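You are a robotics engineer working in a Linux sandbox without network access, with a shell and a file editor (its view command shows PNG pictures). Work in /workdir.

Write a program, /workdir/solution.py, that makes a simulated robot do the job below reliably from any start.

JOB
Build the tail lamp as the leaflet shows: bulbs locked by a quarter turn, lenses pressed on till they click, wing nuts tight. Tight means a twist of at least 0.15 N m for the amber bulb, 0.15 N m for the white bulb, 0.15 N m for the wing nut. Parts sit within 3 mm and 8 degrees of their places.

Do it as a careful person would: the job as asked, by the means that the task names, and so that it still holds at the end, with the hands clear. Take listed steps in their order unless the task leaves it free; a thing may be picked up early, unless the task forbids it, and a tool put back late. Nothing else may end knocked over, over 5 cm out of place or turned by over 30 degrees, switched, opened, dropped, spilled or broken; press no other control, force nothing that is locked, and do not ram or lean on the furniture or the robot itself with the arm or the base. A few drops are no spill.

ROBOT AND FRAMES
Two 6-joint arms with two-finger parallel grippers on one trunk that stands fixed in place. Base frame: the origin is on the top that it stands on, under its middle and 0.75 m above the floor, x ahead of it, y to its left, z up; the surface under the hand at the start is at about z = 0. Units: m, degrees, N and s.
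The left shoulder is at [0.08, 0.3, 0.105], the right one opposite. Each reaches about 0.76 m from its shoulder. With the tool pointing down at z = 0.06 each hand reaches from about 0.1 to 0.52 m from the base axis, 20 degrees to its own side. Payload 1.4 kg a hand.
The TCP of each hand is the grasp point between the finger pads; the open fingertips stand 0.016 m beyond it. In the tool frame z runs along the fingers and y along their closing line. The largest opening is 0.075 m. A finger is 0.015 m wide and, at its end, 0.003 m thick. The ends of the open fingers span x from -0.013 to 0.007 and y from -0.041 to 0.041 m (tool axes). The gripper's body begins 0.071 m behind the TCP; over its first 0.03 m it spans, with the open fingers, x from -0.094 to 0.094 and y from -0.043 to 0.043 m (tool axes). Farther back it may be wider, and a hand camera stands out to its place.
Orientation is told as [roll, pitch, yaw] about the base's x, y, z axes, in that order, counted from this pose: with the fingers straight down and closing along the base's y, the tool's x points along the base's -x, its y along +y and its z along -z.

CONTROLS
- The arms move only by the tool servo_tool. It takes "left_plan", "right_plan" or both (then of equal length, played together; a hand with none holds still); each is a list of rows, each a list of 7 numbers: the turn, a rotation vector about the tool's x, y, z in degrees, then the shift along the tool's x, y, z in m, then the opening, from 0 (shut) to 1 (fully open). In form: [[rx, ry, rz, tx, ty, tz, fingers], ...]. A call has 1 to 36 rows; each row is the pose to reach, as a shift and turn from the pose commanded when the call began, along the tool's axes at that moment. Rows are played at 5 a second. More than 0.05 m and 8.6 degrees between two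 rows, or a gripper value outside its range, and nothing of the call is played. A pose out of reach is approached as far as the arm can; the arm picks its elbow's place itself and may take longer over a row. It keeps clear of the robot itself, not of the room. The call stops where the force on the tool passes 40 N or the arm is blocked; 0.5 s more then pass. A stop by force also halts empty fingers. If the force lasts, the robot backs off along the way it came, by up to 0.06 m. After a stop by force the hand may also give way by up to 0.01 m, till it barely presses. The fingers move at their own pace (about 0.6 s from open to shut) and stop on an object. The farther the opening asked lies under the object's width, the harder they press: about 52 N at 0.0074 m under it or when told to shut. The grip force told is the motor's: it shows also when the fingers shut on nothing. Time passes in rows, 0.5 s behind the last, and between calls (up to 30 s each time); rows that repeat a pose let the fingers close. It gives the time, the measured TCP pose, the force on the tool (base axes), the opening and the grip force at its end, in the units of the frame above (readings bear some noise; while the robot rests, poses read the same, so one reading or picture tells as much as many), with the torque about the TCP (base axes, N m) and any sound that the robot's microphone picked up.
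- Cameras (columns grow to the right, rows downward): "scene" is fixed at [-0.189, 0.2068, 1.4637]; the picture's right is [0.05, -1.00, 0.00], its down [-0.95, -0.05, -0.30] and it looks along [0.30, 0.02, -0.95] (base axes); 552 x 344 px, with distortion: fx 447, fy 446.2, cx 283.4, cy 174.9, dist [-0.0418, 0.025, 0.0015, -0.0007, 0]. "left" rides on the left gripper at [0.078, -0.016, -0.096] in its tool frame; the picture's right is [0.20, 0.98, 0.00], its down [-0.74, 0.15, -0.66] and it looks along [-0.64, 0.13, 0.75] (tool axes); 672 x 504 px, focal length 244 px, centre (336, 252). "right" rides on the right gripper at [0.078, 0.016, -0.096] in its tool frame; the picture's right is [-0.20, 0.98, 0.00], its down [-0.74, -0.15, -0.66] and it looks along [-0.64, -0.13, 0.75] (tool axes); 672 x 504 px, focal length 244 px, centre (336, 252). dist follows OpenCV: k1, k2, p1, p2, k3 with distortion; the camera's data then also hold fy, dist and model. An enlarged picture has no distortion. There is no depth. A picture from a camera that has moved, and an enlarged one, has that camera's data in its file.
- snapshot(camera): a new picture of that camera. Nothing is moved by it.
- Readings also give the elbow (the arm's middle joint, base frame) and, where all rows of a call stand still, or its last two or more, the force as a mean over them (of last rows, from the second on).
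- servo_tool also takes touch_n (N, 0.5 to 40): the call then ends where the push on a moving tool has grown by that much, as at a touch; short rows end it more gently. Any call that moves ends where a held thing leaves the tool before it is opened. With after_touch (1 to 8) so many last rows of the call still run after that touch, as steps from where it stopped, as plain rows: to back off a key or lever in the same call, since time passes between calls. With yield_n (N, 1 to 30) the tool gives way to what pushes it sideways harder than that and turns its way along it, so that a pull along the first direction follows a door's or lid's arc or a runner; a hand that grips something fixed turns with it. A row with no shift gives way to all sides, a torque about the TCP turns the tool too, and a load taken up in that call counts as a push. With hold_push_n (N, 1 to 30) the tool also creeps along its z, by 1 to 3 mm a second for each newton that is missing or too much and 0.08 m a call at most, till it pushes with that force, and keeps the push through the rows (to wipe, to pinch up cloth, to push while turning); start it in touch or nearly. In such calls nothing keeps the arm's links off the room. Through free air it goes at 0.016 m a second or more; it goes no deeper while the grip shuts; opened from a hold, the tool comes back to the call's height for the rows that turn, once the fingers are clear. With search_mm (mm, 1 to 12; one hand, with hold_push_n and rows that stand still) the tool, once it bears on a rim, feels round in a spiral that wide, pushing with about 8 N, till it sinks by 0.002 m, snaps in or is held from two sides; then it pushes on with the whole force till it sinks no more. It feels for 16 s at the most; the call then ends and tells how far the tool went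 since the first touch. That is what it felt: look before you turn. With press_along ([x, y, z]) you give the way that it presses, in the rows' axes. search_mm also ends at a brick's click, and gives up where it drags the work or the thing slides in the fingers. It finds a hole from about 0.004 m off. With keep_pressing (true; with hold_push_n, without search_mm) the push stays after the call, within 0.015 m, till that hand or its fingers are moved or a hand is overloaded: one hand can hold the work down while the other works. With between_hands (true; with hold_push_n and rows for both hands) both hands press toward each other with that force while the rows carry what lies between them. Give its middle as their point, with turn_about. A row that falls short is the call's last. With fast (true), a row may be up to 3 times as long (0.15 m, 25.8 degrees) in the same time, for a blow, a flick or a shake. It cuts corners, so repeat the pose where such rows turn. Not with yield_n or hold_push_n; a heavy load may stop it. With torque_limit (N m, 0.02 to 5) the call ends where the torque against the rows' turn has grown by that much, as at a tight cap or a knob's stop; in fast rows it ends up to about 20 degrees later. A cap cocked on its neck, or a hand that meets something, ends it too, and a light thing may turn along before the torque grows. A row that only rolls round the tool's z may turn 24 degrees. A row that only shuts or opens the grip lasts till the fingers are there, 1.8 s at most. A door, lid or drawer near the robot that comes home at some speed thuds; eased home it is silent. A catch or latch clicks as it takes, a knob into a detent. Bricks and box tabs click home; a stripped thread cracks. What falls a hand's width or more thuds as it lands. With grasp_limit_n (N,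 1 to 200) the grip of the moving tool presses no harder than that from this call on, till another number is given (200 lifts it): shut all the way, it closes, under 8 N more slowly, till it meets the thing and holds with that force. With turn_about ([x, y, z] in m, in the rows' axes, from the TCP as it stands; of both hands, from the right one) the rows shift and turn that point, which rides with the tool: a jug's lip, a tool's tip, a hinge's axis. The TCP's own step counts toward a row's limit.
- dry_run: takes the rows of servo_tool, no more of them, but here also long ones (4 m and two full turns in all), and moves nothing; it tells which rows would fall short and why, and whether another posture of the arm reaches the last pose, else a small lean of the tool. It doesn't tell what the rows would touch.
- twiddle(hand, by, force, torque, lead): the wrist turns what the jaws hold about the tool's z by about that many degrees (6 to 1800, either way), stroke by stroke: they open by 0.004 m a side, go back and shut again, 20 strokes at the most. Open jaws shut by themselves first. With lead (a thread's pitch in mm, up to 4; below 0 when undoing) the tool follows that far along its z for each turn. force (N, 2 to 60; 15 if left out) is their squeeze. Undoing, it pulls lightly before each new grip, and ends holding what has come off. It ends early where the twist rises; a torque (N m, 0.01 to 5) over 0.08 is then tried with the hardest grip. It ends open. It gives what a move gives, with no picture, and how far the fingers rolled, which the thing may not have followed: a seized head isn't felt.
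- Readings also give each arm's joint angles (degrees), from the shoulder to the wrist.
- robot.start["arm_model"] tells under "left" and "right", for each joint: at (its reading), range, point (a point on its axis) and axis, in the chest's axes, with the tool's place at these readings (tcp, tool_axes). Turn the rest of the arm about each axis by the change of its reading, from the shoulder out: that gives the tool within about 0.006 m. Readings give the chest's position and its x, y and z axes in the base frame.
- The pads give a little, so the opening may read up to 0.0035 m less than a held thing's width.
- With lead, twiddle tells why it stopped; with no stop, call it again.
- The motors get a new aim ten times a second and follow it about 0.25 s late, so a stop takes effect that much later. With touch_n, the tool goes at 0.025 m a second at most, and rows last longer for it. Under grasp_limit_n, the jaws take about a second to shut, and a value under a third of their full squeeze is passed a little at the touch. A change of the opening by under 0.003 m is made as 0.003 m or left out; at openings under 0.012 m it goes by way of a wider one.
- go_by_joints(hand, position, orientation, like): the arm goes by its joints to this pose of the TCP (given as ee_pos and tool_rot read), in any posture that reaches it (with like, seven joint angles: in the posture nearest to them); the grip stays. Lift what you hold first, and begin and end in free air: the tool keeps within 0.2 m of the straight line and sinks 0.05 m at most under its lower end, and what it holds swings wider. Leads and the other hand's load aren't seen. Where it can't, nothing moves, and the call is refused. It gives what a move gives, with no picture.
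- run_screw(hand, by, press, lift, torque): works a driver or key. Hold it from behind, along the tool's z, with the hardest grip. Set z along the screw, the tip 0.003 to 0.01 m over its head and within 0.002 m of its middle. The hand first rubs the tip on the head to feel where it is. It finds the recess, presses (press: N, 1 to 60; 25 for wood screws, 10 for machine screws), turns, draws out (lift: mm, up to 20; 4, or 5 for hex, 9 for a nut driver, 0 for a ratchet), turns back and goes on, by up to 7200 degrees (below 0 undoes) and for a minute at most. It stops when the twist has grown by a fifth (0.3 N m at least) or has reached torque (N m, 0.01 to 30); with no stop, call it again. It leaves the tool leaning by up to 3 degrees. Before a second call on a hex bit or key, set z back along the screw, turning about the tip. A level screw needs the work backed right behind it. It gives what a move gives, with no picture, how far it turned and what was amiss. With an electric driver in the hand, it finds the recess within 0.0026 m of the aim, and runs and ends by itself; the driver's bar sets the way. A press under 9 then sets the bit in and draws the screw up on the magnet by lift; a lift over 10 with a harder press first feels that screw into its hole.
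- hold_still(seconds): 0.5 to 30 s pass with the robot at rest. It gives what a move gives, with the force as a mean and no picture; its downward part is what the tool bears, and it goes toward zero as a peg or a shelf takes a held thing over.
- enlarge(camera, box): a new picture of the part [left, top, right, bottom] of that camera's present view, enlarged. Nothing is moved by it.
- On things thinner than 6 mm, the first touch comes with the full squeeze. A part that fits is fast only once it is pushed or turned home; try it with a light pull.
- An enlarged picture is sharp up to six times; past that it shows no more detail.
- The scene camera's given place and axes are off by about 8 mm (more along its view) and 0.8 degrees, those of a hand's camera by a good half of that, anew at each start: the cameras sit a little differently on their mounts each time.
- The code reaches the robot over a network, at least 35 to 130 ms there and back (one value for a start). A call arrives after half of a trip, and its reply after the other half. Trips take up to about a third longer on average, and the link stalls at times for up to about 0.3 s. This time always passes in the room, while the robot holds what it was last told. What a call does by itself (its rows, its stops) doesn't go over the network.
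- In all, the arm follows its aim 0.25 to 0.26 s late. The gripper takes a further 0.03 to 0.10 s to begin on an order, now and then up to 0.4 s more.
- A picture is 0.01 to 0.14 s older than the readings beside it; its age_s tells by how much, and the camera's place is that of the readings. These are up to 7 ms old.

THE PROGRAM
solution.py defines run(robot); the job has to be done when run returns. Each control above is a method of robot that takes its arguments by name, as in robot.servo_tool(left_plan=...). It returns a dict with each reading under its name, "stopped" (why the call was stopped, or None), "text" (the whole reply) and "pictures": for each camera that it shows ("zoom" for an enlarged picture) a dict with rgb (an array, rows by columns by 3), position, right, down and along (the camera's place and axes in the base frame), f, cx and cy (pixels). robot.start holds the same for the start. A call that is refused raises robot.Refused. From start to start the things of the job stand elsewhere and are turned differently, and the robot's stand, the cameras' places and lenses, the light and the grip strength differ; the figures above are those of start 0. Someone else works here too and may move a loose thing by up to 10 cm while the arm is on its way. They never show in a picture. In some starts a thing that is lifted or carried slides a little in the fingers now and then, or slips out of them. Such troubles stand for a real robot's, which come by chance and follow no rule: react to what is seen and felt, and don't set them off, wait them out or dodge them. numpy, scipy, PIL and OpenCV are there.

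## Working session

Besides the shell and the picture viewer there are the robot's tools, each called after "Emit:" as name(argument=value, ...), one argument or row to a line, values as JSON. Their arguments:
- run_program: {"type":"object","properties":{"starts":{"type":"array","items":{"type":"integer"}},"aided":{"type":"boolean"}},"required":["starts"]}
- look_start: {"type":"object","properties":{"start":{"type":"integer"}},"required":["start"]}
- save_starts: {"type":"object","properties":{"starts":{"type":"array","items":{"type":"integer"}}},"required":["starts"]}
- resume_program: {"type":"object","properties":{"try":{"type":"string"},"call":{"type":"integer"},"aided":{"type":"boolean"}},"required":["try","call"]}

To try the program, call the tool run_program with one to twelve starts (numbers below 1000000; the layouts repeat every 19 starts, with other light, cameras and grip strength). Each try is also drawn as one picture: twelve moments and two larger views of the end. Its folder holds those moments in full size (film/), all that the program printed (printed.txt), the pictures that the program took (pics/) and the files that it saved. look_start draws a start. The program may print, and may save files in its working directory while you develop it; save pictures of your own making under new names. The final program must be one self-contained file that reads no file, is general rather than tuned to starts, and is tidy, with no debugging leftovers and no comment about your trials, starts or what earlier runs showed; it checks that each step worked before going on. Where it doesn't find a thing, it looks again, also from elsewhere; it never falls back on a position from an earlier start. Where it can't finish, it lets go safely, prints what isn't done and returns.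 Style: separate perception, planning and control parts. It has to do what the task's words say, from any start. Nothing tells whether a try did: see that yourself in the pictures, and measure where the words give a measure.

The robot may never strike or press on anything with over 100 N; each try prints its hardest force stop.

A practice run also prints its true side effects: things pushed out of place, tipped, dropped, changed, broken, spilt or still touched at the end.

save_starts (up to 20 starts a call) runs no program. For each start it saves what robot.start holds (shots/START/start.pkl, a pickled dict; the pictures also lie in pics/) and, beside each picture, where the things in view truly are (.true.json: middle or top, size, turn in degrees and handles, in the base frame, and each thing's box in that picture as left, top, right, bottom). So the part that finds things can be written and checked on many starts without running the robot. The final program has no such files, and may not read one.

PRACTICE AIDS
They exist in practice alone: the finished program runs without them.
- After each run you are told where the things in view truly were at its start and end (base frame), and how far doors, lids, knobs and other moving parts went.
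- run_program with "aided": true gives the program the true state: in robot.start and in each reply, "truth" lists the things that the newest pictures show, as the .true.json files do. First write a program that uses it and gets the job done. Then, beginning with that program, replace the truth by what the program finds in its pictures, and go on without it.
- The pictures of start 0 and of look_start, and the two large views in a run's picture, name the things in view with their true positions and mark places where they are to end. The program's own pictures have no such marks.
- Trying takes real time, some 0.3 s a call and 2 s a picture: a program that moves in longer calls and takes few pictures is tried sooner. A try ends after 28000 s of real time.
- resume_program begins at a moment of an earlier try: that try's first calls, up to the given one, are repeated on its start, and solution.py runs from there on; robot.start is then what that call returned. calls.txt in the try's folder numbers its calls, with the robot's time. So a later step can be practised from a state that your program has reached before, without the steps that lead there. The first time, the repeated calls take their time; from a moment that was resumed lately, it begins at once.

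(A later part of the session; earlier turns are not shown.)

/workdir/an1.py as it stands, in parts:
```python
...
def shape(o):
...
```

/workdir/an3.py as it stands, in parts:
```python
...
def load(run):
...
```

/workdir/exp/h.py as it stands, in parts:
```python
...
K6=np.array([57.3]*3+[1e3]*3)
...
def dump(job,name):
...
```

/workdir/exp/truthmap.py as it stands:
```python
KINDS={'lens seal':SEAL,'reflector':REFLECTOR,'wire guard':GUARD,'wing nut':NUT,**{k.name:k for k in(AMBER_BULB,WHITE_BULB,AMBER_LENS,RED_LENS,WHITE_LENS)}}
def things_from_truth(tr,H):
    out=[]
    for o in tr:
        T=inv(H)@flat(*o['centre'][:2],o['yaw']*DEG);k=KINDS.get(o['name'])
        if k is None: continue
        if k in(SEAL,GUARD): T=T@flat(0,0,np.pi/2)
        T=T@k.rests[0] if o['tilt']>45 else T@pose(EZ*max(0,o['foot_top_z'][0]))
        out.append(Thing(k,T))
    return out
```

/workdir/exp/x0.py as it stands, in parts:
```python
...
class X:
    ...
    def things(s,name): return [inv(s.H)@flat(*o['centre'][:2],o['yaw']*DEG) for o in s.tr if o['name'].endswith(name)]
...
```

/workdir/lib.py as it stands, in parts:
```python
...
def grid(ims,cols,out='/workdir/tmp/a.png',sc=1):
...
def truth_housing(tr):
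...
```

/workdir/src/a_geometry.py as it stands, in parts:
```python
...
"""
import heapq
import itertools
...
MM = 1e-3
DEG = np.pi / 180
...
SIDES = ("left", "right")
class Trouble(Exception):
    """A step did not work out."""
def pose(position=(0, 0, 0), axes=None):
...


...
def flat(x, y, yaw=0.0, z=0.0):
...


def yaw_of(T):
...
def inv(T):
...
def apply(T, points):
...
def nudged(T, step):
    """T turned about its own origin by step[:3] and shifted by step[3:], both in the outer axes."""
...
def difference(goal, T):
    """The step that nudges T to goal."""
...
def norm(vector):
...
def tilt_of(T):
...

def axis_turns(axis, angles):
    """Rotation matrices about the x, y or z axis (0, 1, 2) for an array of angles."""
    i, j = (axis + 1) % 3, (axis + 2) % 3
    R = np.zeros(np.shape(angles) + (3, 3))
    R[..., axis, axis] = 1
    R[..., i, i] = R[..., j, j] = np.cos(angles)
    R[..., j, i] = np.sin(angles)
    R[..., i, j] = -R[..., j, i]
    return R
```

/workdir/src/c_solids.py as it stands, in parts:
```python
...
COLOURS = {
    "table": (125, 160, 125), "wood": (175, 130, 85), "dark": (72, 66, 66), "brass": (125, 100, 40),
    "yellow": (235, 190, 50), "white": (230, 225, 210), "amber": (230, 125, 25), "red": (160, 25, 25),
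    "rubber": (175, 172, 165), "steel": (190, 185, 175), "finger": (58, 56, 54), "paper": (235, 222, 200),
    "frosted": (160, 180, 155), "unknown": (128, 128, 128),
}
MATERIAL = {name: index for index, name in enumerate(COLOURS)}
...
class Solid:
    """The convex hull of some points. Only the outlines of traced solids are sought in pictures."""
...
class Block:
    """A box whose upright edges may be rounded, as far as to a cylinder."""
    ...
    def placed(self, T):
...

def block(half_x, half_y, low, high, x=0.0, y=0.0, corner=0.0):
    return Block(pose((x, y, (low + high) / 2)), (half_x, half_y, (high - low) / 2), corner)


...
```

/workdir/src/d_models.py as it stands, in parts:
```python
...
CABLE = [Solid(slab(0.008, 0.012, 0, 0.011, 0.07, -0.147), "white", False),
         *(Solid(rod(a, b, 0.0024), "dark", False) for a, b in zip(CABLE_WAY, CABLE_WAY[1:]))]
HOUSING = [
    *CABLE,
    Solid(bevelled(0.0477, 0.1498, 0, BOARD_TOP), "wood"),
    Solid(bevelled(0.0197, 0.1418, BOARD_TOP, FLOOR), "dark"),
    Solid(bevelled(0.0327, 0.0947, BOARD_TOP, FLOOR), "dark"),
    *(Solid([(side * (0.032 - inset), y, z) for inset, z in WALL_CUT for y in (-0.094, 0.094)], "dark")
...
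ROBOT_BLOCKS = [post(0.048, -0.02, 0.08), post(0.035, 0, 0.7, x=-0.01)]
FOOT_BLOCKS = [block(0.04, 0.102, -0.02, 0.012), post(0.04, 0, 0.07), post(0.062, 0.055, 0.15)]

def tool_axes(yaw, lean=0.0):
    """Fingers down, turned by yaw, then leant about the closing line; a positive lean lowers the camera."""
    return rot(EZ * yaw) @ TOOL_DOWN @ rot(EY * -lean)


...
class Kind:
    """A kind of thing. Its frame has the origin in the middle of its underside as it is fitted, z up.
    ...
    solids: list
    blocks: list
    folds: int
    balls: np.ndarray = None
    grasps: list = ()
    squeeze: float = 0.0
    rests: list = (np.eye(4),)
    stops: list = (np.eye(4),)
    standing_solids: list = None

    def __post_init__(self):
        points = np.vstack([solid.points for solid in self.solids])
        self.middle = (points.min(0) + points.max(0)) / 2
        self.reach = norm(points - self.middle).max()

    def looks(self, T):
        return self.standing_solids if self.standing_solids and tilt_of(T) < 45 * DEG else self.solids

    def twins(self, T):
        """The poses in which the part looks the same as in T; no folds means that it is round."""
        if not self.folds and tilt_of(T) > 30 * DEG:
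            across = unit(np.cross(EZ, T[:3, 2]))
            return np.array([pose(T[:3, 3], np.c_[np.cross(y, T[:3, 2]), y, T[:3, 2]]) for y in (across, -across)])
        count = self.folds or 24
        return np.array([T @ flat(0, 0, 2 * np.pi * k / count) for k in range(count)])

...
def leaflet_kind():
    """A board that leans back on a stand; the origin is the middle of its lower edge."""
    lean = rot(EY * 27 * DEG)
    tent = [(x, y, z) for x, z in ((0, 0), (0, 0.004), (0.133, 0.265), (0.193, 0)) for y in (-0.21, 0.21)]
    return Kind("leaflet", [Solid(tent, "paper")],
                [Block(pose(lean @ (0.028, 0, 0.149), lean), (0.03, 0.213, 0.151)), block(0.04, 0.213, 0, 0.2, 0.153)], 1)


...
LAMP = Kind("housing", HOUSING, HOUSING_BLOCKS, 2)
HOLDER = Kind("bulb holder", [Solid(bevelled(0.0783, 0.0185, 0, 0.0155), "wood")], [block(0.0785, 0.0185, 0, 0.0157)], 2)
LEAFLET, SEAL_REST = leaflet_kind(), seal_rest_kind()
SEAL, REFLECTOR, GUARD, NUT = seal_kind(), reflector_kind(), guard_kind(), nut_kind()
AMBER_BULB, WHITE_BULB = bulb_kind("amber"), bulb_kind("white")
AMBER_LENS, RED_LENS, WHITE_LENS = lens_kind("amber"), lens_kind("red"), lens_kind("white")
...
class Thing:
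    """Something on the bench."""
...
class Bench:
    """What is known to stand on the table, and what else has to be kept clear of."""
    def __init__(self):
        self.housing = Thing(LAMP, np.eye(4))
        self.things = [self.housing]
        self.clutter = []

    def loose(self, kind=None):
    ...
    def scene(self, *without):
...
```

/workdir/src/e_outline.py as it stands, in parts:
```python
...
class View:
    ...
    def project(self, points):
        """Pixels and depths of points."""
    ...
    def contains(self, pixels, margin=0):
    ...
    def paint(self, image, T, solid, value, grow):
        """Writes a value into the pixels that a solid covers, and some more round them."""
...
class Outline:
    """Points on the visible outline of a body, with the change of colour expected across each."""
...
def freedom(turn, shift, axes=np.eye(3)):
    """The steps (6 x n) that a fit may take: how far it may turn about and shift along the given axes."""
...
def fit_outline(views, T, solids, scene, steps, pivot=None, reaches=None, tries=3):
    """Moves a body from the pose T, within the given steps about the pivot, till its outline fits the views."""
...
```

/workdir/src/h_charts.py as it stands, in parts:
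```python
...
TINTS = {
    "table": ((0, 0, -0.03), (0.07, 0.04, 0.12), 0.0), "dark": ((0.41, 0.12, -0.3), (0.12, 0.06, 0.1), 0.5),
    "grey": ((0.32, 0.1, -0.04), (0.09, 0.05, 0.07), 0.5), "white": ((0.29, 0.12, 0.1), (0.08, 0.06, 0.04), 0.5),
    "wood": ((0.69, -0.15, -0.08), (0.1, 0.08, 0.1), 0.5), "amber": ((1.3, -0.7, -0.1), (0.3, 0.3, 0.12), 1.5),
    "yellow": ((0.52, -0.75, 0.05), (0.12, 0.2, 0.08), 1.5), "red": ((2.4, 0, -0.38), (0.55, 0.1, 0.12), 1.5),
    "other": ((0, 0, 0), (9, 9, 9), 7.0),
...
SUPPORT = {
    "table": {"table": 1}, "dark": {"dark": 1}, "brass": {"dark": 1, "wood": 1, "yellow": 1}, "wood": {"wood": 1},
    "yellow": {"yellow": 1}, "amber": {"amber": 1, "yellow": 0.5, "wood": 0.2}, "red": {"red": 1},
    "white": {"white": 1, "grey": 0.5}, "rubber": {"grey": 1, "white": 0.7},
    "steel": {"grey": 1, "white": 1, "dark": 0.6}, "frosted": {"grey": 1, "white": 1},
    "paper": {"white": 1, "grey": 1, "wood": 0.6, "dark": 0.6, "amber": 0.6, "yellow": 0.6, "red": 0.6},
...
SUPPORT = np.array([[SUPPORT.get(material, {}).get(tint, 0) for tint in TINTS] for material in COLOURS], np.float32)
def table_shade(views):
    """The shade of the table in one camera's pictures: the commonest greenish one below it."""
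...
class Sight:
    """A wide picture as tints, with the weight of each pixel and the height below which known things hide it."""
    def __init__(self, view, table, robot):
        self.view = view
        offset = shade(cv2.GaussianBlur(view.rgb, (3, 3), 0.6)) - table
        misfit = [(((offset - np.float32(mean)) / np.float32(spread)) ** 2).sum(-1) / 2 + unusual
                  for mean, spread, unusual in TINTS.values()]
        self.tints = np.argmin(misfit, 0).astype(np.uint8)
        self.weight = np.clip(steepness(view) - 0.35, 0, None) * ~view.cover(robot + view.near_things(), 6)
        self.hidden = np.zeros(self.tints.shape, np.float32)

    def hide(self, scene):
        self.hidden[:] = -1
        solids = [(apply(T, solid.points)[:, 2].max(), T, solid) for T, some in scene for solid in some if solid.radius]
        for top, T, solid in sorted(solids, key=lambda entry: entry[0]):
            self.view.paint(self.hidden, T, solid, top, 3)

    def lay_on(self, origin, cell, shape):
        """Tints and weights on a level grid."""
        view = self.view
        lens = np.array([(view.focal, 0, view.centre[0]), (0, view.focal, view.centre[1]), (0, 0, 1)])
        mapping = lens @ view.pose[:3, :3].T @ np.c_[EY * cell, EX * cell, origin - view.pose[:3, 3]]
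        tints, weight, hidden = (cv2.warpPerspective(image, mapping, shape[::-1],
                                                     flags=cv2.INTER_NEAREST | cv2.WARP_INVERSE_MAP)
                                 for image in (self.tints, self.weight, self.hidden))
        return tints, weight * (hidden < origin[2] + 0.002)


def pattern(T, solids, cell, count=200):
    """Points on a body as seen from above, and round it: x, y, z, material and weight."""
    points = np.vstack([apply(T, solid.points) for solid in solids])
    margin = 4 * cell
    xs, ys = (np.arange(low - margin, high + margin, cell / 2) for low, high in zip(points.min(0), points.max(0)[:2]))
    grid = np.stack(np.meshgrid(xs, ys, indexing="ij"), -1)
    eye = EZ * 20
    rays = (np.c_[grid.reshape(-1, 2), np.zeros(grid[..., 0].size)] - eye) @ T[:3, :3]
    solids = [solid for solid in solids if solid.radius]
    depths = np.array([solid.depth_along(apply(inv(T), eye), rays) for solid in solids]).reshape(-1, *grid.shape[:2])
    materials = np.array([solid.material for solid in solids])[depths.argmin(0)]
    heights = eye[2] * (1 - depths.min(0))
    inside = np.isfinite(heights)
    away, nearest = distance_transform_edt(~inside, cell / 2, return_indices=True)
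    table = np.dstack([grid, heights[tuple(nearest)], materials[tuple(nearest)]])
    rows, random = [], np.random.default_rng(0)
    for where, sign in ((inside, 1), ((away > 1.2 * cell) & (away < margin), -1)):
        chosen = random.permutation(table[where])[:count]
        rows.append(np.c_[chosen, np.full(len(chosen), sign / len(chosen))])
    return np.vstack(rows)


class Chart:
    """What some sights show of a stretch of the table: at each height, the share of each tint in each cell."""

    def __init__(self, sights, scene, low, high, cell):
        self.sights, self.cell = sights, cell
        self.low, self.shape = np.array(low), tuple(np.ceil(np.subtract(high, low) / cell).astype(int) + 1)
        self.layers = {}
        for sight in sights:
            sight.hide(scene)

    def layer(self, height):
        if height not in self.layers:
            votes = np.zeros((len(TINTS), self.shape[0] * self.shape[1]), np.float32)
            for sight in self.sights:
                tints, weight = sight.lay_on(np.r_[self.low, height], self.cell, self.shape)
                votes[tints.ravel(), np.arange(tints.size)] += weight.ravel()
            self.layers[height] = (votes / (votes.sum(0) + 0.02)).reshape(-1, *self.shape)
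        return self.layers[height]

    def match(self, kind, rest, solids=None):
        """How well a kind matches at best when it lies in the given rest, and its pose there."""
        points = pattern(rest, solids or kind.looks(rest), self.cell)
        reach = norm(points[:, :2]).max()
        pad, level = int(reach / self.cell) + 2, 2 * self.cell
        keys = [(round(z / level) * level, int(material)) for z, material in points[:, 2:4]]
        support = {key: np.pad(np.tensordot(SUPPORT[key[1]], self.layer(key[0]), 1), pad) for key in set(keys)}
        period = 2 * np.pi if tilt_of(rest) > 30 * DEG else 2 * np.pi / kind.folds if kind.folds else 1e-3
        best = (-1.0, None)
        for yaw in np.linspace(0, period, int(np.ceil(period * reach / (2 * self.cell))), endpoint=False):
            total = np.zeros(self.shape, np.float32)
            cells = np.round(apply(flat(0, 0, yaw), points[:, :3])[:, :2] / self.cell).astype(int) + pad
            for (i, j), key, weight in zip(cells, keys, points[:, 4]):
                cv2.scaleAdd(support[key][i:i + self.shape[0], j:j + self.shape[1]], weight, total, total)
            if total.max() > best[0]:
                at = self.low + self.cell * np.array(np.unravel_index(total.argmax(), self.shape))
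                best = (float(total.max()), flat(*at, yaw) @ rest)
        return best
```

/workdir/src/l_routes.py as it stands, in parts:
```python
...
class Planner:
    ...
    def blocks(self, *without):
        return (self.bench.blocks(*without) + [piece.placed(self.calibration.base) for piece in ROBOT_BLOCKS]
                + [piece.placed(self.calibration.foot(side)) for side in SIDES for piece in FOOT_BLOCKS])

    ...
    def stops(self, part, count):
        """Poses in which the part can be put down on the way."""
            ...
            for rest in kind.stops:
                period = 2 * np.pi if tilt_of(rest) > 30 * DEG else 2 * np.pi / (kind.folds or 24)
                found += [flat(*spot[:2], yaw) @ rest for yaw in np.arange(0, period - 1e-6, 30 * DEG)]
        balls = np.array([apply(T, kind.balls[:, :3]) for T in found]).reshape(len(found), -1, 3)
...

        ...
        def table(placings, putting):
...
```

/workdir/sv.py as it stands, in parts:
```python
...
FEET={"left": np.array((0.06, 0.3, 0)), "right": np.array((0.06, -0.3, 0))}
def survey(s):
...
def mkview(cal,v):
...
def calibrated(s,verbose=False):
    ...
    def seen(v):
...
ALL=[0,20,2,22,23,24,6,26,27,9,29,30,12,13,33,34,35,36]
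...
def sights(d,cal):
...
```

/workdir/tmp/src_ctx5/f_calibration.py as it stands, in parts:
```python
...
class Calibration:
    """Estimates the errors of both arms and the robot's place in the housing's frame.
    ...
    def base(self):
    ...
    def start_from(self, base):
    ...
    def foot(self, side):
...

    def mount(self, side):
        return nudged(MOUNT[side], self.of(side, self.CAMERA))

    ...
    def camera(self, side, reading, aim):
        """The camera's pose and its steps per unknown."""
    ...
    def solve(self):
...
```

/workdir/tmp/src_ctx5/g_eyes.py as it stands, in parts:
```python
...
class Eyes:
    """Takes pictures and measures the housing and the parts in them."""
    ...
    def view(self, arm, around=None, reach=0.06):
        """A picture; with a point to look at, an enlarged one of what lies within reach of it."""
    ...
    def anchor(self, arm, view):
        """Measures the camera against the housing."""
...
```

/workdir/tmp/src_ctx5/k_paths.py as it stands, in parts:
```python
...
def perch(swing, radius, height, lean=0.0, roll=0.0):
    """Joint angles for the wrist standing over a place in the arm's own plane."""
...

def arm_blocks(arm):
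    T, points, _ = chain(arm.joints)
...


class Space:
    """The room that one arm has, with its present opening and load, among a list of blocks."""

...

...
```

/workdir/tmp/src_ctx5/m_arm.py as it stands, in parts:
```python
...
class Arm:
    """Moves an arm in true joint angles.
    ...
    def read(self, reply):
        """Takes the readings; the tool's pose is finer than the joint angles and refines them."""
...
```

View /workdir/tmp/a.png

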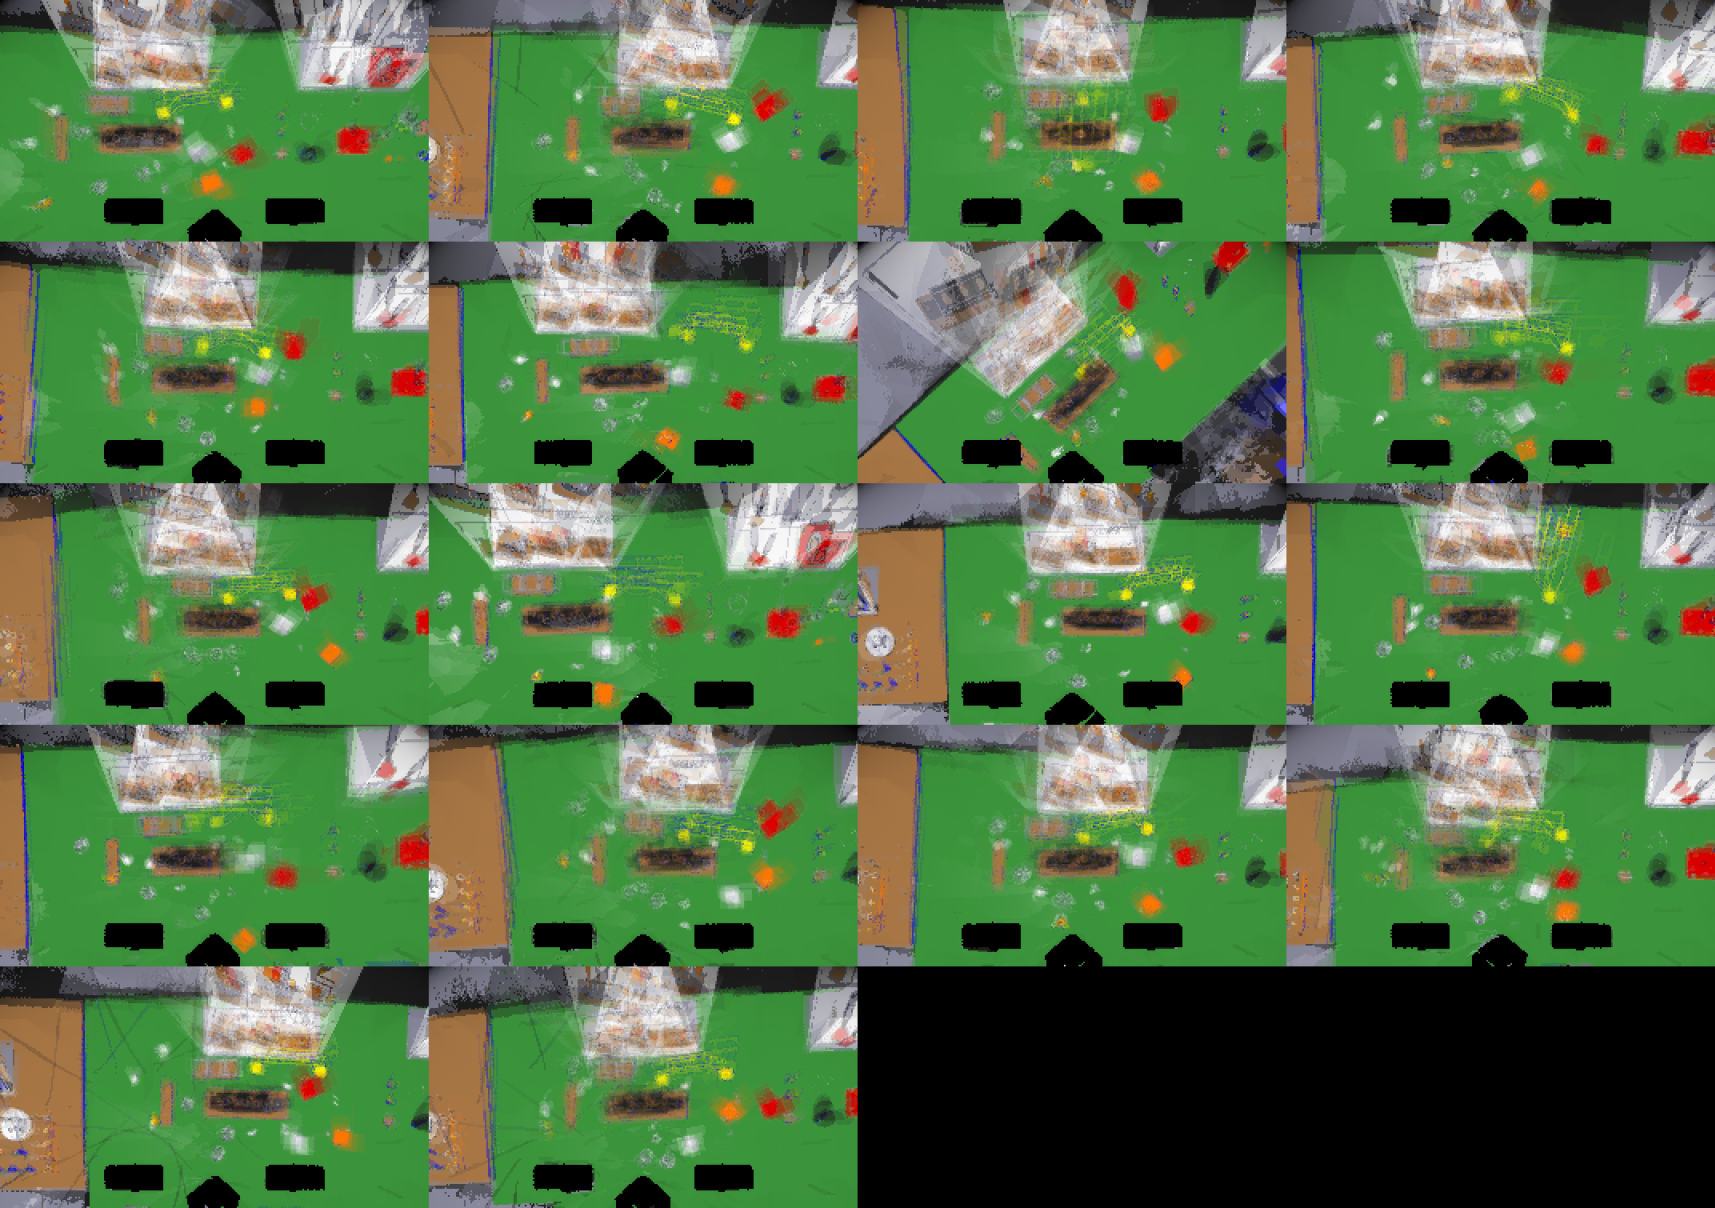

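```bash
cd /workdir; python3 - <<'E'
p='/workdir/src/h_charts.py';s=open(p).read()
s=s.replace('''        self.hidden = np.zeros(self.tints.shape, np.float32)

    def hide(self, scene):
        self.hidden[:] = -1
        solids = [(apply(T, solid.points)[:, 2].max(), T, solid) for T, some in scene for solid in some if solid.radius]
        for top, T, solid in sorted(solids, key=lambda entry: entry[0]):
            self.view.paint(self.hidden, T, solid, top, 3)
''','''        self.unexplained = self.hidden = None

    def explain(self, scene):
        """Lets what known things account for pass as bare table."""
        self.unexplained, self.hidden = self.tints.copy(), np.full(self.tints.shape, -1, np.float32)
        solids = [(apply(T, solid.points)[:, 2].max(), T, solid) for T, some in scene for solid in some if solid.radius]
        accounted = np.zeros(self.tints.shape, np.uint8)
        for top, T, solid in sorted(solids, key=lambda entry: entry[0]):
            self.view.paint(self.hidden, T, solid, top, 3)
            self.view.paint(accounted, T, solid, solid.material, 3)
        self.unexplained[SUPPORT[accounted, self.tints] > 0.4] = 0
''')
s=s.replace("(self.tints, self.weight, self.hidden)","(self.unexplained, self.weight, self.hidden)").replace("sight.hide(scene)","sight.explain(scene)")
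s=s.replace('''        keys = [(round(z / level) * level, int(material)) for z, material in points[:, 2:4]]
        support = {key: np.pad(np.tensordot(SUPPORT[key[1]], self.layer(key[0]), 1), pad) for key in set(keys)}
''','''        keys = [(round(z / level) * level, int(material), weight > 0) for z, material, weight in points[:, 2:]]
        support = {key: np.pad(self.support(*key), pad) for key in set(keys)}
''')
s=s.replace('''    def match(self''','''    def support(self, height, material, inside):
        """How much speaks for a material in each cell; round a thing, how much speaks against its ending there."""
        tints = SUPPORT[material] if inside else (SUPPORT[material] + 1 - SUPPORT[MATERIAL["table"]]) / 2
        return np.tensordot(tints, self.layer(height), 1)

    def match(self''')
open(p,'w').write(s)
E
cat > t27.py <<'E'
from sv import *
out={}
for s in ALL:
    d=survey(s);cal=Calibration(FEET);cal.fingertips=d['tips'];cal.start_from(np.eye(4));S=sights(d,cal);t1=time.time()
    C=Chart(S,[],(-.05,-.8),(.85,.8),.006);sc,T=C.match(LAMP,np.eye(4));H=truth_housing(d['truth']);e=difference(T,H)*K6
    sc2,T2=Chart(S,[(T,HOUSING)],(-.05,-.8),(.85,.8),.006).match(LAMP,np.eye(4))
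    print(s,round(time.time()-t1,1),round(sc,2),round(sc2,2),e[2:5])
E
python3 t27.py
```

```text
0 0.7 0.46 0.2 [ 0. -2. -6.]
20 0.7 0.35 0.25 [ 3.4  4.  -6. ]
2 0.7 0.44 0.37 [ 0. 10.  6.]
22 0.7 0.5 0.32 [3.4 4.  2. ]
23 0.7 0.45 0.31 [ 0.  4. -4.]
24 0.7 0.54 0.25 [ 4.4   6.99 -8.2 ]
6 0.7 0.53 0.28 [ -1.85  -0.89 -16.2 ]
26 0.7 0.45 0.27 [ 0. 16.  2.]
27 0.7 0.49 0.34 [176.62  -2.    -0.  ]
9 0.7 0.48 0.24 [ 3.4 10.   0. ]
29 0.7 0.59 0.21 [ 0. -2. -8.]
30 0.7 0.56 0.33 [ 0.  4. -4.]
12 0.7 0.47 0.42 [ 0.  4. 20.]
13 0.7 0.44 0.25 [ 0.  4. -2.]
33 0.7 0.43 0.31 [ 0.  4. -0.]
34 0.7 0.4 0.3 [   0.  472. -454.]
35 0.7 0.54 0.3 [ 0.  4. -8.]
36 0.7 0.49 0.33 [ 3.4 -2.  -0. ]
```

```bash
cd /workdir; python3 - <<'E'
p='/workdir/src/h_charts.py';s=open(p).read()
s=s[:s.index('class Chart')]+'''class Chart:
    """What some sights show of a stretch of the table: at each height, the share of each tint in each cell."""

    def __init__(self, sights, scene, corners, cell):
        self.sights, self.cell, self.layers = sights, cell, {}
        self.low = np.min(corners, 0)
        self.shape = tuple(np.ceil((np.max(corners, 0) - self.low) / cell).astype(int) + 1)
        self.within = np.zeros(self.shape, np.uint8)
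        cv2.fillConvexPoly(self.within, np.round((corners - self.low)[:, ::-1] / cell).astype(np.int32), 1)
        for sight in sights:
            sight.explain(scene)

    def layer(self, height):
        if height not in self.layers:
            votes = np.zeros((len(TINTS), self.shape[0] * self.shape[1]), np.float32)
            for sight in self.sights:
                tints, weight = sight.lay_on(np.r_[self.low, height], self.cell, self.shape)
                votes[tints.ravel(), np.arange(tints.size)] += weight.ravel()
            self.layers[height] = (votes / (votes.sum(0) + 0.02)).reshape(-1, *self.shape)
        return self.layers[height]

    def table_top(self):
        """The corners of the table, as far as it was seen."""
        bare = cv2.erode((self.layer(0.0)[0] > 0.6).astype(np.uint8) * self.within, np.ones((5, 5), np.uint8))
        cells = np.argwhere(bare)
        if len(cells) < 100:
            raise Trouble("the table was not seen")
        return self.low + self.cell * cells[ConvexHull(cells, qhull_options="QJ").vertices]

    def support(self, height, material, inside):
        """How much speaks for a material in each cell; round a thing, how much speaks against its ending there."""
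        tints = SUPPORT[material] if inside else (SUPPORT[material] + 1 - SUPPORT[MATERIAL["table"]]) / 2
        return np.tensordot(tints, self.layer(height), 1)

    def match(self, solids, rest, yaws):
        """How well a body matches at best, in the given rest and turned by one of the yaws, and its pose there."""
        points = pattern(rest, solids, self.cell)
        pad, level = int(norm(points[:, :2]).max() / self.cell) + 2, 2 * self.cell
        keys = [(round(z / level) * level, int(material), weight > 0) for z, material, weight in points[:, 2:]]
        support = {key: np.pad(self.support(*key), pad) for key in set(keys)}
        best = (-1.0, rest)
        for yaw in yaws:
            total = self.within.astype(np.float32) * 2 - 2
            cells = np.round(apply(flat(0, 0, yaw), points[:, :3])[:, :2] / self.cell).astype(int) + pad
            for (i, j), key, weight in zip(cells, keys, points[:, 4]):
                cv2.scaleAdd(support[key][i:i + self.shape[0], j:j + self.shape[1]], weight, total, total)
            if total.max() > best[0]:
                at = self.low + self.cell * np.array(np.unravel_index(total.argmax(), self.shape))
                best = (float(total.max()), flat(*at, yaw) @ rest)
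        return best

    def find(self, kind):
        """The best match of a kind in any of its rests."""
        matches = []
        for rest in kind.rests:
            period = kind.period(rest)
            yaws = np.linspace(0, period, int(period * (kind.reach + 0.01) / (2 * self.cell)) + 1, endpoint=False)
            matches.append(self.match(kind.looks(rest), rest, yaws))
        return max(matches, key=lambda match: match[0])
'''
open(p,'w').write(s)
p='/workdir/src/d_models.py';s=open(p).read()
s=s.replace('''    def twins(self, T):''','''    def period(self, T):
        """After what turn about the upright it looks the same again."""
        return 2 * np.pi if tilt_of(T) > 30 * DEG else 2 * np.pi / self.folds if self.folds else 0.0

    def twins(self, T):''')
open(p,'w').write(s)
p='/workdir/src/l_routes.py';s=open(p).read()
s=s.replace('''                period = 2 * np.pi if tilt_of(rest) > 30 * DEG else 2 * np.pi / (kind.folds or 24)
                found += [flat(*spot[:2], yaw) @ rest for yaw in np.arange(0, period - 1e-6, 30 * DEG)]''','''                found += [flat(*spot[:2], yaw) @ rest for yaw in np.arange(0, max(kind.period(rest) - DEG, DEG), 30 * DEG)]''')
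open(p,'w').write(s)
E
cat > t28.py <<'E'
from sv import *
def rect(x0,x1,y0,y1): return np.array([(x0,y0),(x1,y0),(x1,y1),(x0,y1)])
def confirm(S,bench,kind,T):
    mid=apply(T,kind.middle);scene=bench.scene()
    def merit(s):
        px,z=s.view.project(mid)
        if z<.02 or not s.view.contains(px,10): return 0
        i,j=np.round(px[::-1]).astype(int);return s.weight[i,j]*(s.hidden[i,j]<mid[2]+.005)/z
    best=[s for s in sorted(S,key=merit,reverse=True)[:4] if merit(s)>0]
    turn=.008/kind.reach*(kind.period(T)>0)
    fits=sorted([fit_outline([s.view],T,kind.looks(T),scene,freedom((0,0,turn),(.004,.004,0)),mid) for s in best],key=lambda f:-f.score*np.sqrt(f.count))
    return fits
for s in map(int,sys.argv[1:]) if sys.argv[1:] else ALL:
    d,cal,H=calibrated(s);S=sights(d,cal);t1=time.time();bench=Bench()
    top=Chart(S,bench.scene(),apply(cal.base,np.c_[rect(-.1,.85,-.85,.85),np.zeros(4)])[:,:2],.006).table_top()
    tr=things_from_truth(d['truth'],H);print(s,top.min(0),top.max(0))
    for kind,n in [(LEAFLET,2),(HOLDER,1),(SEAL_REST,1),(AMBER_LENS,1),(RED_LENS,1),(WHITE_LENS,1),(GUARD,1),(SEAL,1),(REFLECTOR,3),(AMBER_BULB,1),(WHITE_BULB,2),(NUT,2)]:
        o=''
        for k in range(n+1):
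            sc,T=Chart(S,bench.scene(),top,.006 if kind is LEAFLET else .003).find(kind)
            fits=confirm(S,bench,kind,T);th=Thing(kind,T)
            e=min([norm((t.middle-th.middle)[:2]) for t in tr if t.kind is kind] or [0])
            o+=(' ||' if k==n else ' |')+f" {sc:.2f} e{e*1e3:.0f} "+' '.join(f'{f.score*100:.0f}' for f in fits)+(f' {T[:2,3]*1e3} {yaw_of(T)/DEG:.0f}' if not kind.grasps and k<n else '')
            if k<n: bench.things.append(th)
        print('  ',kind.name.ljust(11),o)
    print('  t',round(time.time()-t1))
E
python3 t28.py 20 6
```

```text
20 [-0.39 -0.83] [0.39 0.59]
   leaflet      | 0.24 e0 11 8 10 0 [122.93 -10.6 ] -122 | 0.24 e0 19 21 [200.93 163.4 ] -114 || 0.22 e0 2 0
   bulb holder  | 0.66 e0 100 97 85 92 [ -0.07 295.4 ] 0 || 0.19 e0 19 14 14 9
   seal rest    | 0.15 e0 6 6 7 6 [ -87.07 -499.6 ] 47 || 0.06 e0 26 10 11 11
   amber lens   | 0.56 e5 96 82 82 77 || 0.19 e582 12 11 8 0
   red lens     | 0.58 e3 100 100 79 100 || 0.23 e340 8 6 4 0
   white lens   | 0.85 e3 98 100 95 100 || 0.36 e362 6
   guard        | 0.33 e5  || 0.02 e290 4 2 2 0
   seal         | 0.31 e424 5 7 || 0.26 e199 34
   reflector    | 0.74 e2 88 87 80 | 0.73 e3 76 71 71 78 | 0.73 e3 72 79 83 79 || 0.66 e211 49 30 28 21
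   amber bulb   | 0.53 e3 82 70 67 56 || 0.22 e91 14 13 14 9
   white bulb   | 0.86 e2 97 100 100 91 | 0.79 e5 100 100 100 100 || 0.64 e529 30
   wing nut     | 0.93 e1 86 83 100 95 | 0.66 e492 44 0 || 0.62 e447 33 35
  t 19
6 [-0.39 -0.92] [0.39 0.59]
   leaflet      | 0.50 e0 52 28 [390.69  23.87] 179 | 0.29 e0 3 1 0 0 [372.69 581.87] -137 || 0.23 e0 8 0
   bulb holder  | 0.70 e0 89 91 95 71 [  0.69 293.87] 0 || 0.27 e0 78 45 43 30
   seal rest    | 0.55 e0 73 67 78 69 [126.69 113.87] 0 || 0.18 e0 14 11 9
   amber lens   | 0.67 e14 99 99 100 96 || 0.05 e211 0 0 0 0
   red lens     | 0.50 e20 100 100 100 82 || 0.24 e380 9 10
   white lens   | 0.63 e15 100 90 80 83 || 0.45 e536 0
   guard        | 0.68 e17 94 90 91 79 || 0.03 e254 5 4 2 0
   seal         | 0.74 e17 93 83 94 87 || 0.20 e416 5 3
   reflector    | 0.78 e14 78 86 83 81 | 0.73 e18 79 65 70 77 | 0.72 e13 82 72 72 74 || 0.56 e162 41 43 25
   amber bulb   | 0.50 e12 97 87 80 55 || 0.22 e163 29 19 20 15
   white bulb   | 0.88 e16 100 100 95 94 | 0.84 e13 93 100 69 || 0.61 e365 40 36 23 0
   wing nut     | 0.91 e11 89 92 89 53 | 0.89 e15 100 81 80 69 || 0.65 e315 50 58 32 36
  t 20
```

```bash
cd /workdir; python3 - <<'E'
p='/workdir/src/h_charts.py';s=open(p).read()
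s=s.replace('''    def __init__(self, sights, scene, corners, cell):
        self.sights, self.cell, self.layers = sights, cell, {}
        self.low = np.min(corners, 0)
        self.shape = tuple(np.ceil((np.max(corners, 0) - self.low) / cell).astype(int) + 1)
''','''    def __init__(self, sights, scene, corners, cell, margin=0.0):
        self.sights, self.cell, self.layers = sights, cell, {}
        self.low = np.min(corners, 0) - margin
        self.shape = tuple(np.ceil((np.max(corners, 0) + margin - self.low) / cell).astype(int) + 1)
''')
s=s.replace('''    table = np.dstack([grid, heights[tuple(nearest)], materials[tuple(nearest)]])
''','''    table = np.dstack([grid, heights[tuple(nearest)], materials[tuple(nearest)]])
    low = table[..., 2] < 0.07
''').replace("random.permutation(table[where])","random.permutation(table[where & low])").replace('"""Points on a body as seen from above,','"""Points on the lower part of a body as seen from above,')
s=s.replace('''    def explain(self, scene):''','''    def merit(self, point):
        """How well the picture shows a point."""
        pixel, depth = self.view.project(point)
        if depth < 0.02 or not self.view.contains(pixel, 10):
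            return 0.0
        at = tuple(np.round(pixel[::-1]).astype(int))
        return self.weight[at] * (self.hidden[at] < point[2] + 0.005) / depth

    def explain(self, scene):''')
s=s.replace("self.match(kind.looks(rest), rest, yaws)","self.match(kind.front or kind.looks(rest), rest, yaws)")
open(p,'w').write(s)
p='/workdir/src/d_models.py';s=open(p).read()
s=s.replace('''    standing_solids: list = None
''','''    standing_solids: list = None
    front: list = None
''')
s=s.replace('''    return Kind("leaflet", [Solid(tent, "paper")],
                [Block(pose(lean @ (0.028, 0, 0.149), lean), (0.03, 0.213, 0.151)), block(0.04, 0.213, 0, 0.2, 0.153)], 1)''','''    blocks = [Block(pose(lean @ (0.028, 0, 0.149), lean), (0.03, 0.213, 0.151)), block(0.04, 0.213, 0, 0.2, 0.153)]
    return Kind("leaflet", [Solid(tent, "paper")], blocks, 1, front=[Solid(tent[:6], "paper")])''')
s=s.replace('''        self.clutter = []
''','''        self.top, self.clutter = None, []
''')
open(p,'w').write(s)
p='/workdir/src/c_solids.py';s=open(p).read()
s=s.replace('''def block(half_x''','''class Patch:
    """Cells of a grid on the table on which something of a certain height stands."""

    def __init__(self, cells, low, cell, height):
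        self.aside, self.low, self.cell, self.height = distance_transform_edt(~cells, cell) - cell / 2, low, cell, height
        self.pose, self.half = np.eye(4), (10.0, 10.0, height)

    def distance(self, points):
        at = np.clip(np.round((points[..., :2] - self.low) / self.cell).astype(int), 0, np.array(self.aside.shape) - 1)
        return np.hypot(np.maximum(self.aside[at[..., 0], at[..., 1]], 0), np.maximum(points[..., 2] - self.height, 0))


def block(half_x''')
open(p,'w').write(s)
p='/workdir/src/a_geometry.py';s=open(p).read()
s=s.replace("import heapq","import copy\nimport heapq")
s=s.replace('''def axis_turns''','''def square(centre, half):
    return np.asarray(centre)[:2] + half * np.array([(-1, -1), (1, -1), (1, 1), (-1, 1)])


def axis_turns''')
open(p,'w').write(s)
p='/workdir/src/k_paths.py';s=open(p).read()
i=s.index('def arm_blocks');j=s.index('class Space');ab=s[i:j];s=s[:i]+s[j:];open(p,'w').write(s)
p='/workdir/src/d_models.py';s=open(p).read()
s=s.replace('def tool_axes',ab+'def tool_axes');open(p,'w').write(s)
p='/workdir/src/f_calibration.py';s=open(p).read()
s=s.replace('''    def mount(self, side):''','''    def fixed_blocks(self):
        """The robot's trunk and the feet of its arms."""
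        return ([piece.placed(self.base) for piece in ROBOT_BLOCKS]
                + [piece.placed(self.foot(side)) for side in SIDES for piece in FOOT_BLOCKS])

    def mount(self, side):''');open(p,'w').write(s)
p='/workdir/src/l_routes.py';s=open(p).read()
s=s.replace('''        return (self.bench.blocks(*without) + [piece.placed(self.calibration.base) for piece in ROBOT_BLOCKS]
                + [piece.placed(self.calibration.foot(side)) for side in SIDES for piece in FOOT_BLOCKS])''','''        return self.bench.blocks(*without) + self.calibration.fixed_blocks()''');open(p,'w').write(s)
E
cat > src/i_scout.py <<'E'


# ======================================================================================
# Perception: what stands on the table
# ======================================================================================

FIXTURES = [LEAFLET, LEAFLET, HOLDER, SEAL_REST]
PARTS = [AMBER_LENS, RED_LENS, WHITE_LENS, GUARD, SEAL] + [REFLECTOR] * 3 + [AMBER_BULB] + [WHITE_BULB] * 2 + [NUT] * 2


@dataclass
class Shot:
    """A wide picture, and the two arms as they stood."""
    arm: object
    other: object
    view: View


class Scout:
    """Finds the housing, the other things and the unknown clutter in wide pictures, and finds things again."""

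    FINE, COARSE = 0.003, 0.006
    FOUND, SURE = 0.55, 0.75

    def __init__(self, bench, calibration, eyes):
        self.bench, self.calibration, self.eyes = bench, calibration, eyes
        self.table = {}

    def shoot(self, arm, other):
        return Shot(copy.copy(arm), copy.copy(other), self.eyes.view(arm))

    def aim(self, shots):
        for shot in shots:
            shot.view.pose = self.calibration.camera(shot.arm.side, shot.arm.reading, shot.arm.aim)[0]

    def sight(self, shot):
        blocks = self.calibration.fixed_blocks() + arm_blocks(shot.other) + arm_blocks(shot.arm)[:1]
        return Sight(shot.view, self.table[shot.arm.side], [(np.eye(4), [piece.solid() for piece in blocks])])

    def surroundings(self):
        return apply(self.calibration.base, [(-0.1, -0.85, 0), (0.85, -0.85, 0), (0.85, 0.85, 0), (-0.1, 0.85, 0)])[:, :2]

    def find_housing(self, shots):
        """Sets the world's frame on the housing, with its cable toward -y; tells whether it was found."""
        self.calibration.start_from(np.eye(4))
        self.aim(shots)
        self.table = {side: table_shade([shot.view for shot in shots if shot.arm.side == side]) for side in SIDES}
        sights, guesses = [self.sight(shot) for shot in shots], []
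        top = Chart(sights, [], self.surroundings(), self.COARSE).table_top()
        for _ in range(3):
            guesses.append(Chart(sights, [(T, HOUSING) for T in guesses], top, self.COARSE).find(LAMP)[1])
        for guess in guesses:
            if self.calibrate(shots, inv(guess)):
                chart = Chart(sights, [], square((0, 0), 0.005), self.FINE, 0.2)
                as_it_is, turned = (chart.match(CABLE, np.eye(4), [yaw])[0] for yaw in (0, np.pi))
                return as_it_is >= turned or self.calibrate(shots, flat(0, 0, np.pi) @ self.calibration.base)
        return False

    def calibrate(self, shots, base):
        """Measures the housing in each shot, the clearest first; tells whether enough of them showed it."""
        self.calibration.start_from(base)
        self.aim(shots)
        shown = [len(Outline(shot.view, np.eye(4), HOUSING, [], 5).points) for shot in shots]
        for index in np.argsort(shown)[::-1][:np.count_nonzero(np.array(shown) > 60)]:
            self.aim([shots[index]])
            self.eyes.anchor(copy.copy(shots[index].arm), shots[index].view)
        self.aim(shots)
        return len(self.calibration.sightings) >= 4

    def confirm(self, sights, thing):
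        """Fits a thing in the sights that show it best and moves it there; gives how well it fits."""
        kind, middle = thing.kind, thing.middle
        sights = [sight for sight in sorted(sights, key=lambda sight: -sight.merit(middle))[:4] if sight.merit(middle)]
        steps = freedom((0, 0, min(0.008 / kind.reach, kind.period(thing.pose))), (4 * MM, 4 * MM, 0))
        fits = [fit_outline([sight.view], thing.pose, kind.looks(thing.pose), self.bench.scene(thing), steps, middle)
                for sight in sights]
        good = [fit for fit in fits if fit.score > self.FOUND]
        if good:
            step = np.average([fit.step for fit in good], 0, [(fit.count * fit.score) ** 2 for fit in good])
            thing.pose = nudged(pose(middle), step) @ pose(-middle) @ thing.pose
        scores = sorted(fit.score * min(1, fit.count / 12) for fit in fits)[-2:]
        return np.mean(scores) if scores else 0.0

    def look_for(self, kind, sights, corners):
        """Adds the best further thing of a kind that the sights show between the corners, if there is one."""
        cell, tried = self.COARSE if kind is LEAFLET else self.FINE, []
        while len(tried) < 4 and not (tried and tried[-1][0] > self.SURE):
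            scene = self.bench.scene() + [(thing.pose, kind.looks(thing.pose)) for _, thing in tried]
            match, T = Chart(sights, scene, corners, cell, min(kind.reach, 0.1)).find(kind)
            if match < 0.1:
                break
            thing = Thing(kind, T)
            tried.append((self.confirm(sights, thing), thing))
        score, thing = max(tried, key=lambda entry: entry[0], default=(0, None))
        if score < self.FOUND:
            return None
        self.bench.things.append(thing)
        return thing

    def missing(self, kinds):
        left = list(kinds)
        for thing in self.bench.things:
            if thing.kind in left:
                left.remove(thing.kind)
        return left

    def take_stock(self, shots):
        """Finds all that is not yet known, and keeps the rest of what is not bare table as clutter."""
        sights = [self.sight(shot) for shot in shots]
        if self.bench.top is None:
            self.bench.top = Chart(sights, self.bench.scene(), self.surroundings(), self.COARSE).table_top()
        for kind in self.missing(FIXTURES + PARTS):
            self.look_for(kind, sights, self.bench.top)
        self.bench.clutter = self.patches(Chart(sights, self.bench.scene(), self.bench.top, self.FINE, 0.05)) + self.walls()

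    def patches(self, chart):
        places = np.dstack([chart.low + chart.cell * np.indices(chart.shape).transpose(1, 2, 0), np.zeros(chart.shape)])
        known = [piece.placed(thing.pose) for thing in self.bench.things for piece in thing.kind.blocks]
        cells = np.min([piece.distance(places) for piece in known + self.calibration.fixed_blocks()], 0) > 0.02
        found = []
        for seen_at, height in ((0.006, 0.025), (0.03, 0.06), (0.06, 0.12)):
            cells &= (chart.layer(seen_at)[1:].sum(0) > 0.7) | (chart.within == 0) & (not found)
            cells = cv2.morphologyEx(cells.astype(np.uint8), cv2.MORPH_OPEN, np.ones((3, 3), np.uint8)) > 0
            if cells.any():
                found.append(Patch(cells, chart.low, chart.cell, height))
        return found

    def walls(self):
        """Beyond the long far edges of the table there may be a wall."""
        found = []
        for a, b in zip(self.bench.top, np.roll(self.bench.top, -1, 0)):
            edge = flat(*(a + b) / 2, np.arctan2(a[0] - b[0], b[1] - a[1]))
            if norm(b - a) > 0.3 and edge[:3, 0] @ self.calibration.base[:3, 0] > 0.5:
                found.append(block(0.2, 1.5, 0, 1.0, 0.21).placed(edge))
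        return found
E
cat > of.py <<'E'
"""offline job from a recorded survey"""
from sv import *
class NoRobot: start=None
def blank_arm(cal,side,reading,aim=None,width=.075):
    a=Arm.__new__(Arm);a.side,a.calibration,a.reading,a.aim,a.width,a.opening,a.load,a.correction=side,cal,reading,reading if aim is None else aim,width,width,None,np.eye(4);return a
def offline(s):
    d=survey(s);cal=Calibration(FEET);cal.fingertips=d['tips'];cal.solve();bench=Bench();eyes=Eyes(None,bench,cal);scout=Scout(bench,cal,eyes)
    shots=[Shot(blank_arm(cal,v['side'],v['reading'],v['aim'],v['width']),blank_arm(cal,SIDES[1-SIDES.index(v['side'])],v['other']),mkview(cal,v)) for v in d['views']]
    return d,cal,bench,scout,shots
KN={k.name:k for k in FIXTURES+PARTS+[LAMP]}
def save_layout(s,cal,bench): pickle.dump(dict(cal=cal.__dict__,things=[(t.kind.name,t.pose) for t in bench.things],top=bench.top,clutter=[(type(c).__name__,c.__dict__) for c in bench.clutter]),open(f'/workdir/tmp/lay{s}.pkl','wb'))
def load_layout(s):
    d=pickle.load(open(f'/workdir/tmp/lay{s}.pkl','rb'));cal=Calibration(FEET);cal.__dict__.update(d['cal']);bench=Bench();bench.things+=[Thing(KN[n],T) for n,T in d['things'][1:]];bench.top=d['top']
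    for n,v in d['clutter']:
        c=globals()[n].__new__(globals()[n]);c.__dict__.update(v);bench.clutter.append(c)
    arms={k:blank_arm(cal,k,perch(0,.17,.195,15*DEG)) for k in SIDES};return cal,bench,arms
def plot(cal,bench,c=.003,extra=()):
    xs,ys=np.arange(.45,-.42,-c),np.arange(.62,-.8,-c);im=np.full((len(xs),len(ys),3),235,np.uint8)
    def lay(blocks,z,col):
        P=np.stack(np.broadcast_arrays(xs[:,None],ys[None],z),-1)
        if blocks: im[np.min([b.distance(P) for b in blocks],0)<.0015]=col
    for z,col in((.01,(190,190,255)),(.04,(130,130,255)),(.1,(70,70,200)),(.5,(0,0,90))): lay(bench.clutter,z,col)
    lay(cal.fixed_blocks(),.005,(0,0,0))
    for t in bench.things:
        for so in t.kind.looks(t.pose):
            if so.radius:
                p=apply(t.pose,so.points);cv2.fillConvexPoly(im,np.round(cv2.convexHull(np.c_[(.62-p[:,1])/c,(.45-p[:,0])/c].astype(np.float32))).astype(np.int32),[int(v*.85) for v in list(COLOURS.values())[so.material]])
    for p in extra: cv2.circle(im,(int((.62-p[1])/c),int((.45-p[0])/c)),2,(255,0,255),-1)
    return im
E
cat > t29.py <<'E'
from of import *
ims=[]
for s in map(int,sys.argv[1:]) if sys.argv[1:] else ALL:
    d,cal,bench,scout,shots=offline(s);t=time.time();ok=scout.find_housing(shots);t1=time.time();H=truth_housing(d['truth'])
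    log=[];c0=scout.confirm
    def cf(S,th): r=c0(S,th);log.append((th,r));return r
    scout.confirm=cf;scout.take_stock(shots);tr=things_from_truth(d['truth'],H);save_layout(s,cal,bench)
    err=[min([norm((t.middle-th.middle)[:2]) for t in tr if t.kind is th.kind] or [0])*1e3 for th in bench.things if th.kind.grasps]
    print(s,ok,len(cal.sightings),(difference(cal.base,inv(H))*K6)[2:5],'t',round(t1-t),round(time.time()-t1),'missing',[k.name for k in scout.missing(FIXTURES+PARTS)],'err',np.round(err).astype(int))
    print('    weak',[(th.kind.name,round(float(r),2)) for th,r in log if th in bench.things and r<.75],'false',[(th.kind.name,round(float(r),2)) for th,r in log if th not in bench.things and r>.4],flush=True)
    ims.append(plot(cal,bench))
grid(ims,4)
E
python3 t29.py 20 6 0 2
```

```text
20 True 12 [ 0.49  2.49 -1.78] t 4 20 missing ['leaflet'] err [1 2 1 1 2 1 2 0 1 1 1 0 1]
    weak [('leaflet', 0.74), ('seal rest', 0.7)] false []
6 True 9 [ 0.99 -5.11 15.33] t 4 19 missing [] err [14 20 15 16 16 17 12 19 14 14 17 12 13]
    weak [('leaflet', 0.74), ('leaflet', 0.56)] false [('leaflet', 0.43)]
0 True 11 [ 0.29 -0.68  2.43] t 4 19 missing [] err [0 2 1 1 2 0 0 0 1 1 0 0 0]
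    weak [('leaflet', 0.61), ('reflector', 0.75)] false [('leaflet', 0.61), ('reflector', 0.75), ('reflector', 0.44), ('reflector', 0.44), ('reflector', 0.62)]
2 True 12 [-1.28 16.3  -1.39] t 5 35 missing ['leaflet', 'leaflet', 'reflector', 'reflector', 'amber bulb', 'white bulb', 'white bulb'] err [2 2 1 0 1 1 0 1]
    weak [('seal rest', 0.64), ('guard', 0.69)] false [('bulb holder', 0.6), ('amber bulb', 0.5), ('white bulb', 0.4), ('white bulb', 0.48), ('white bulb', 0.4), ('white bulb', 0.48)]
```

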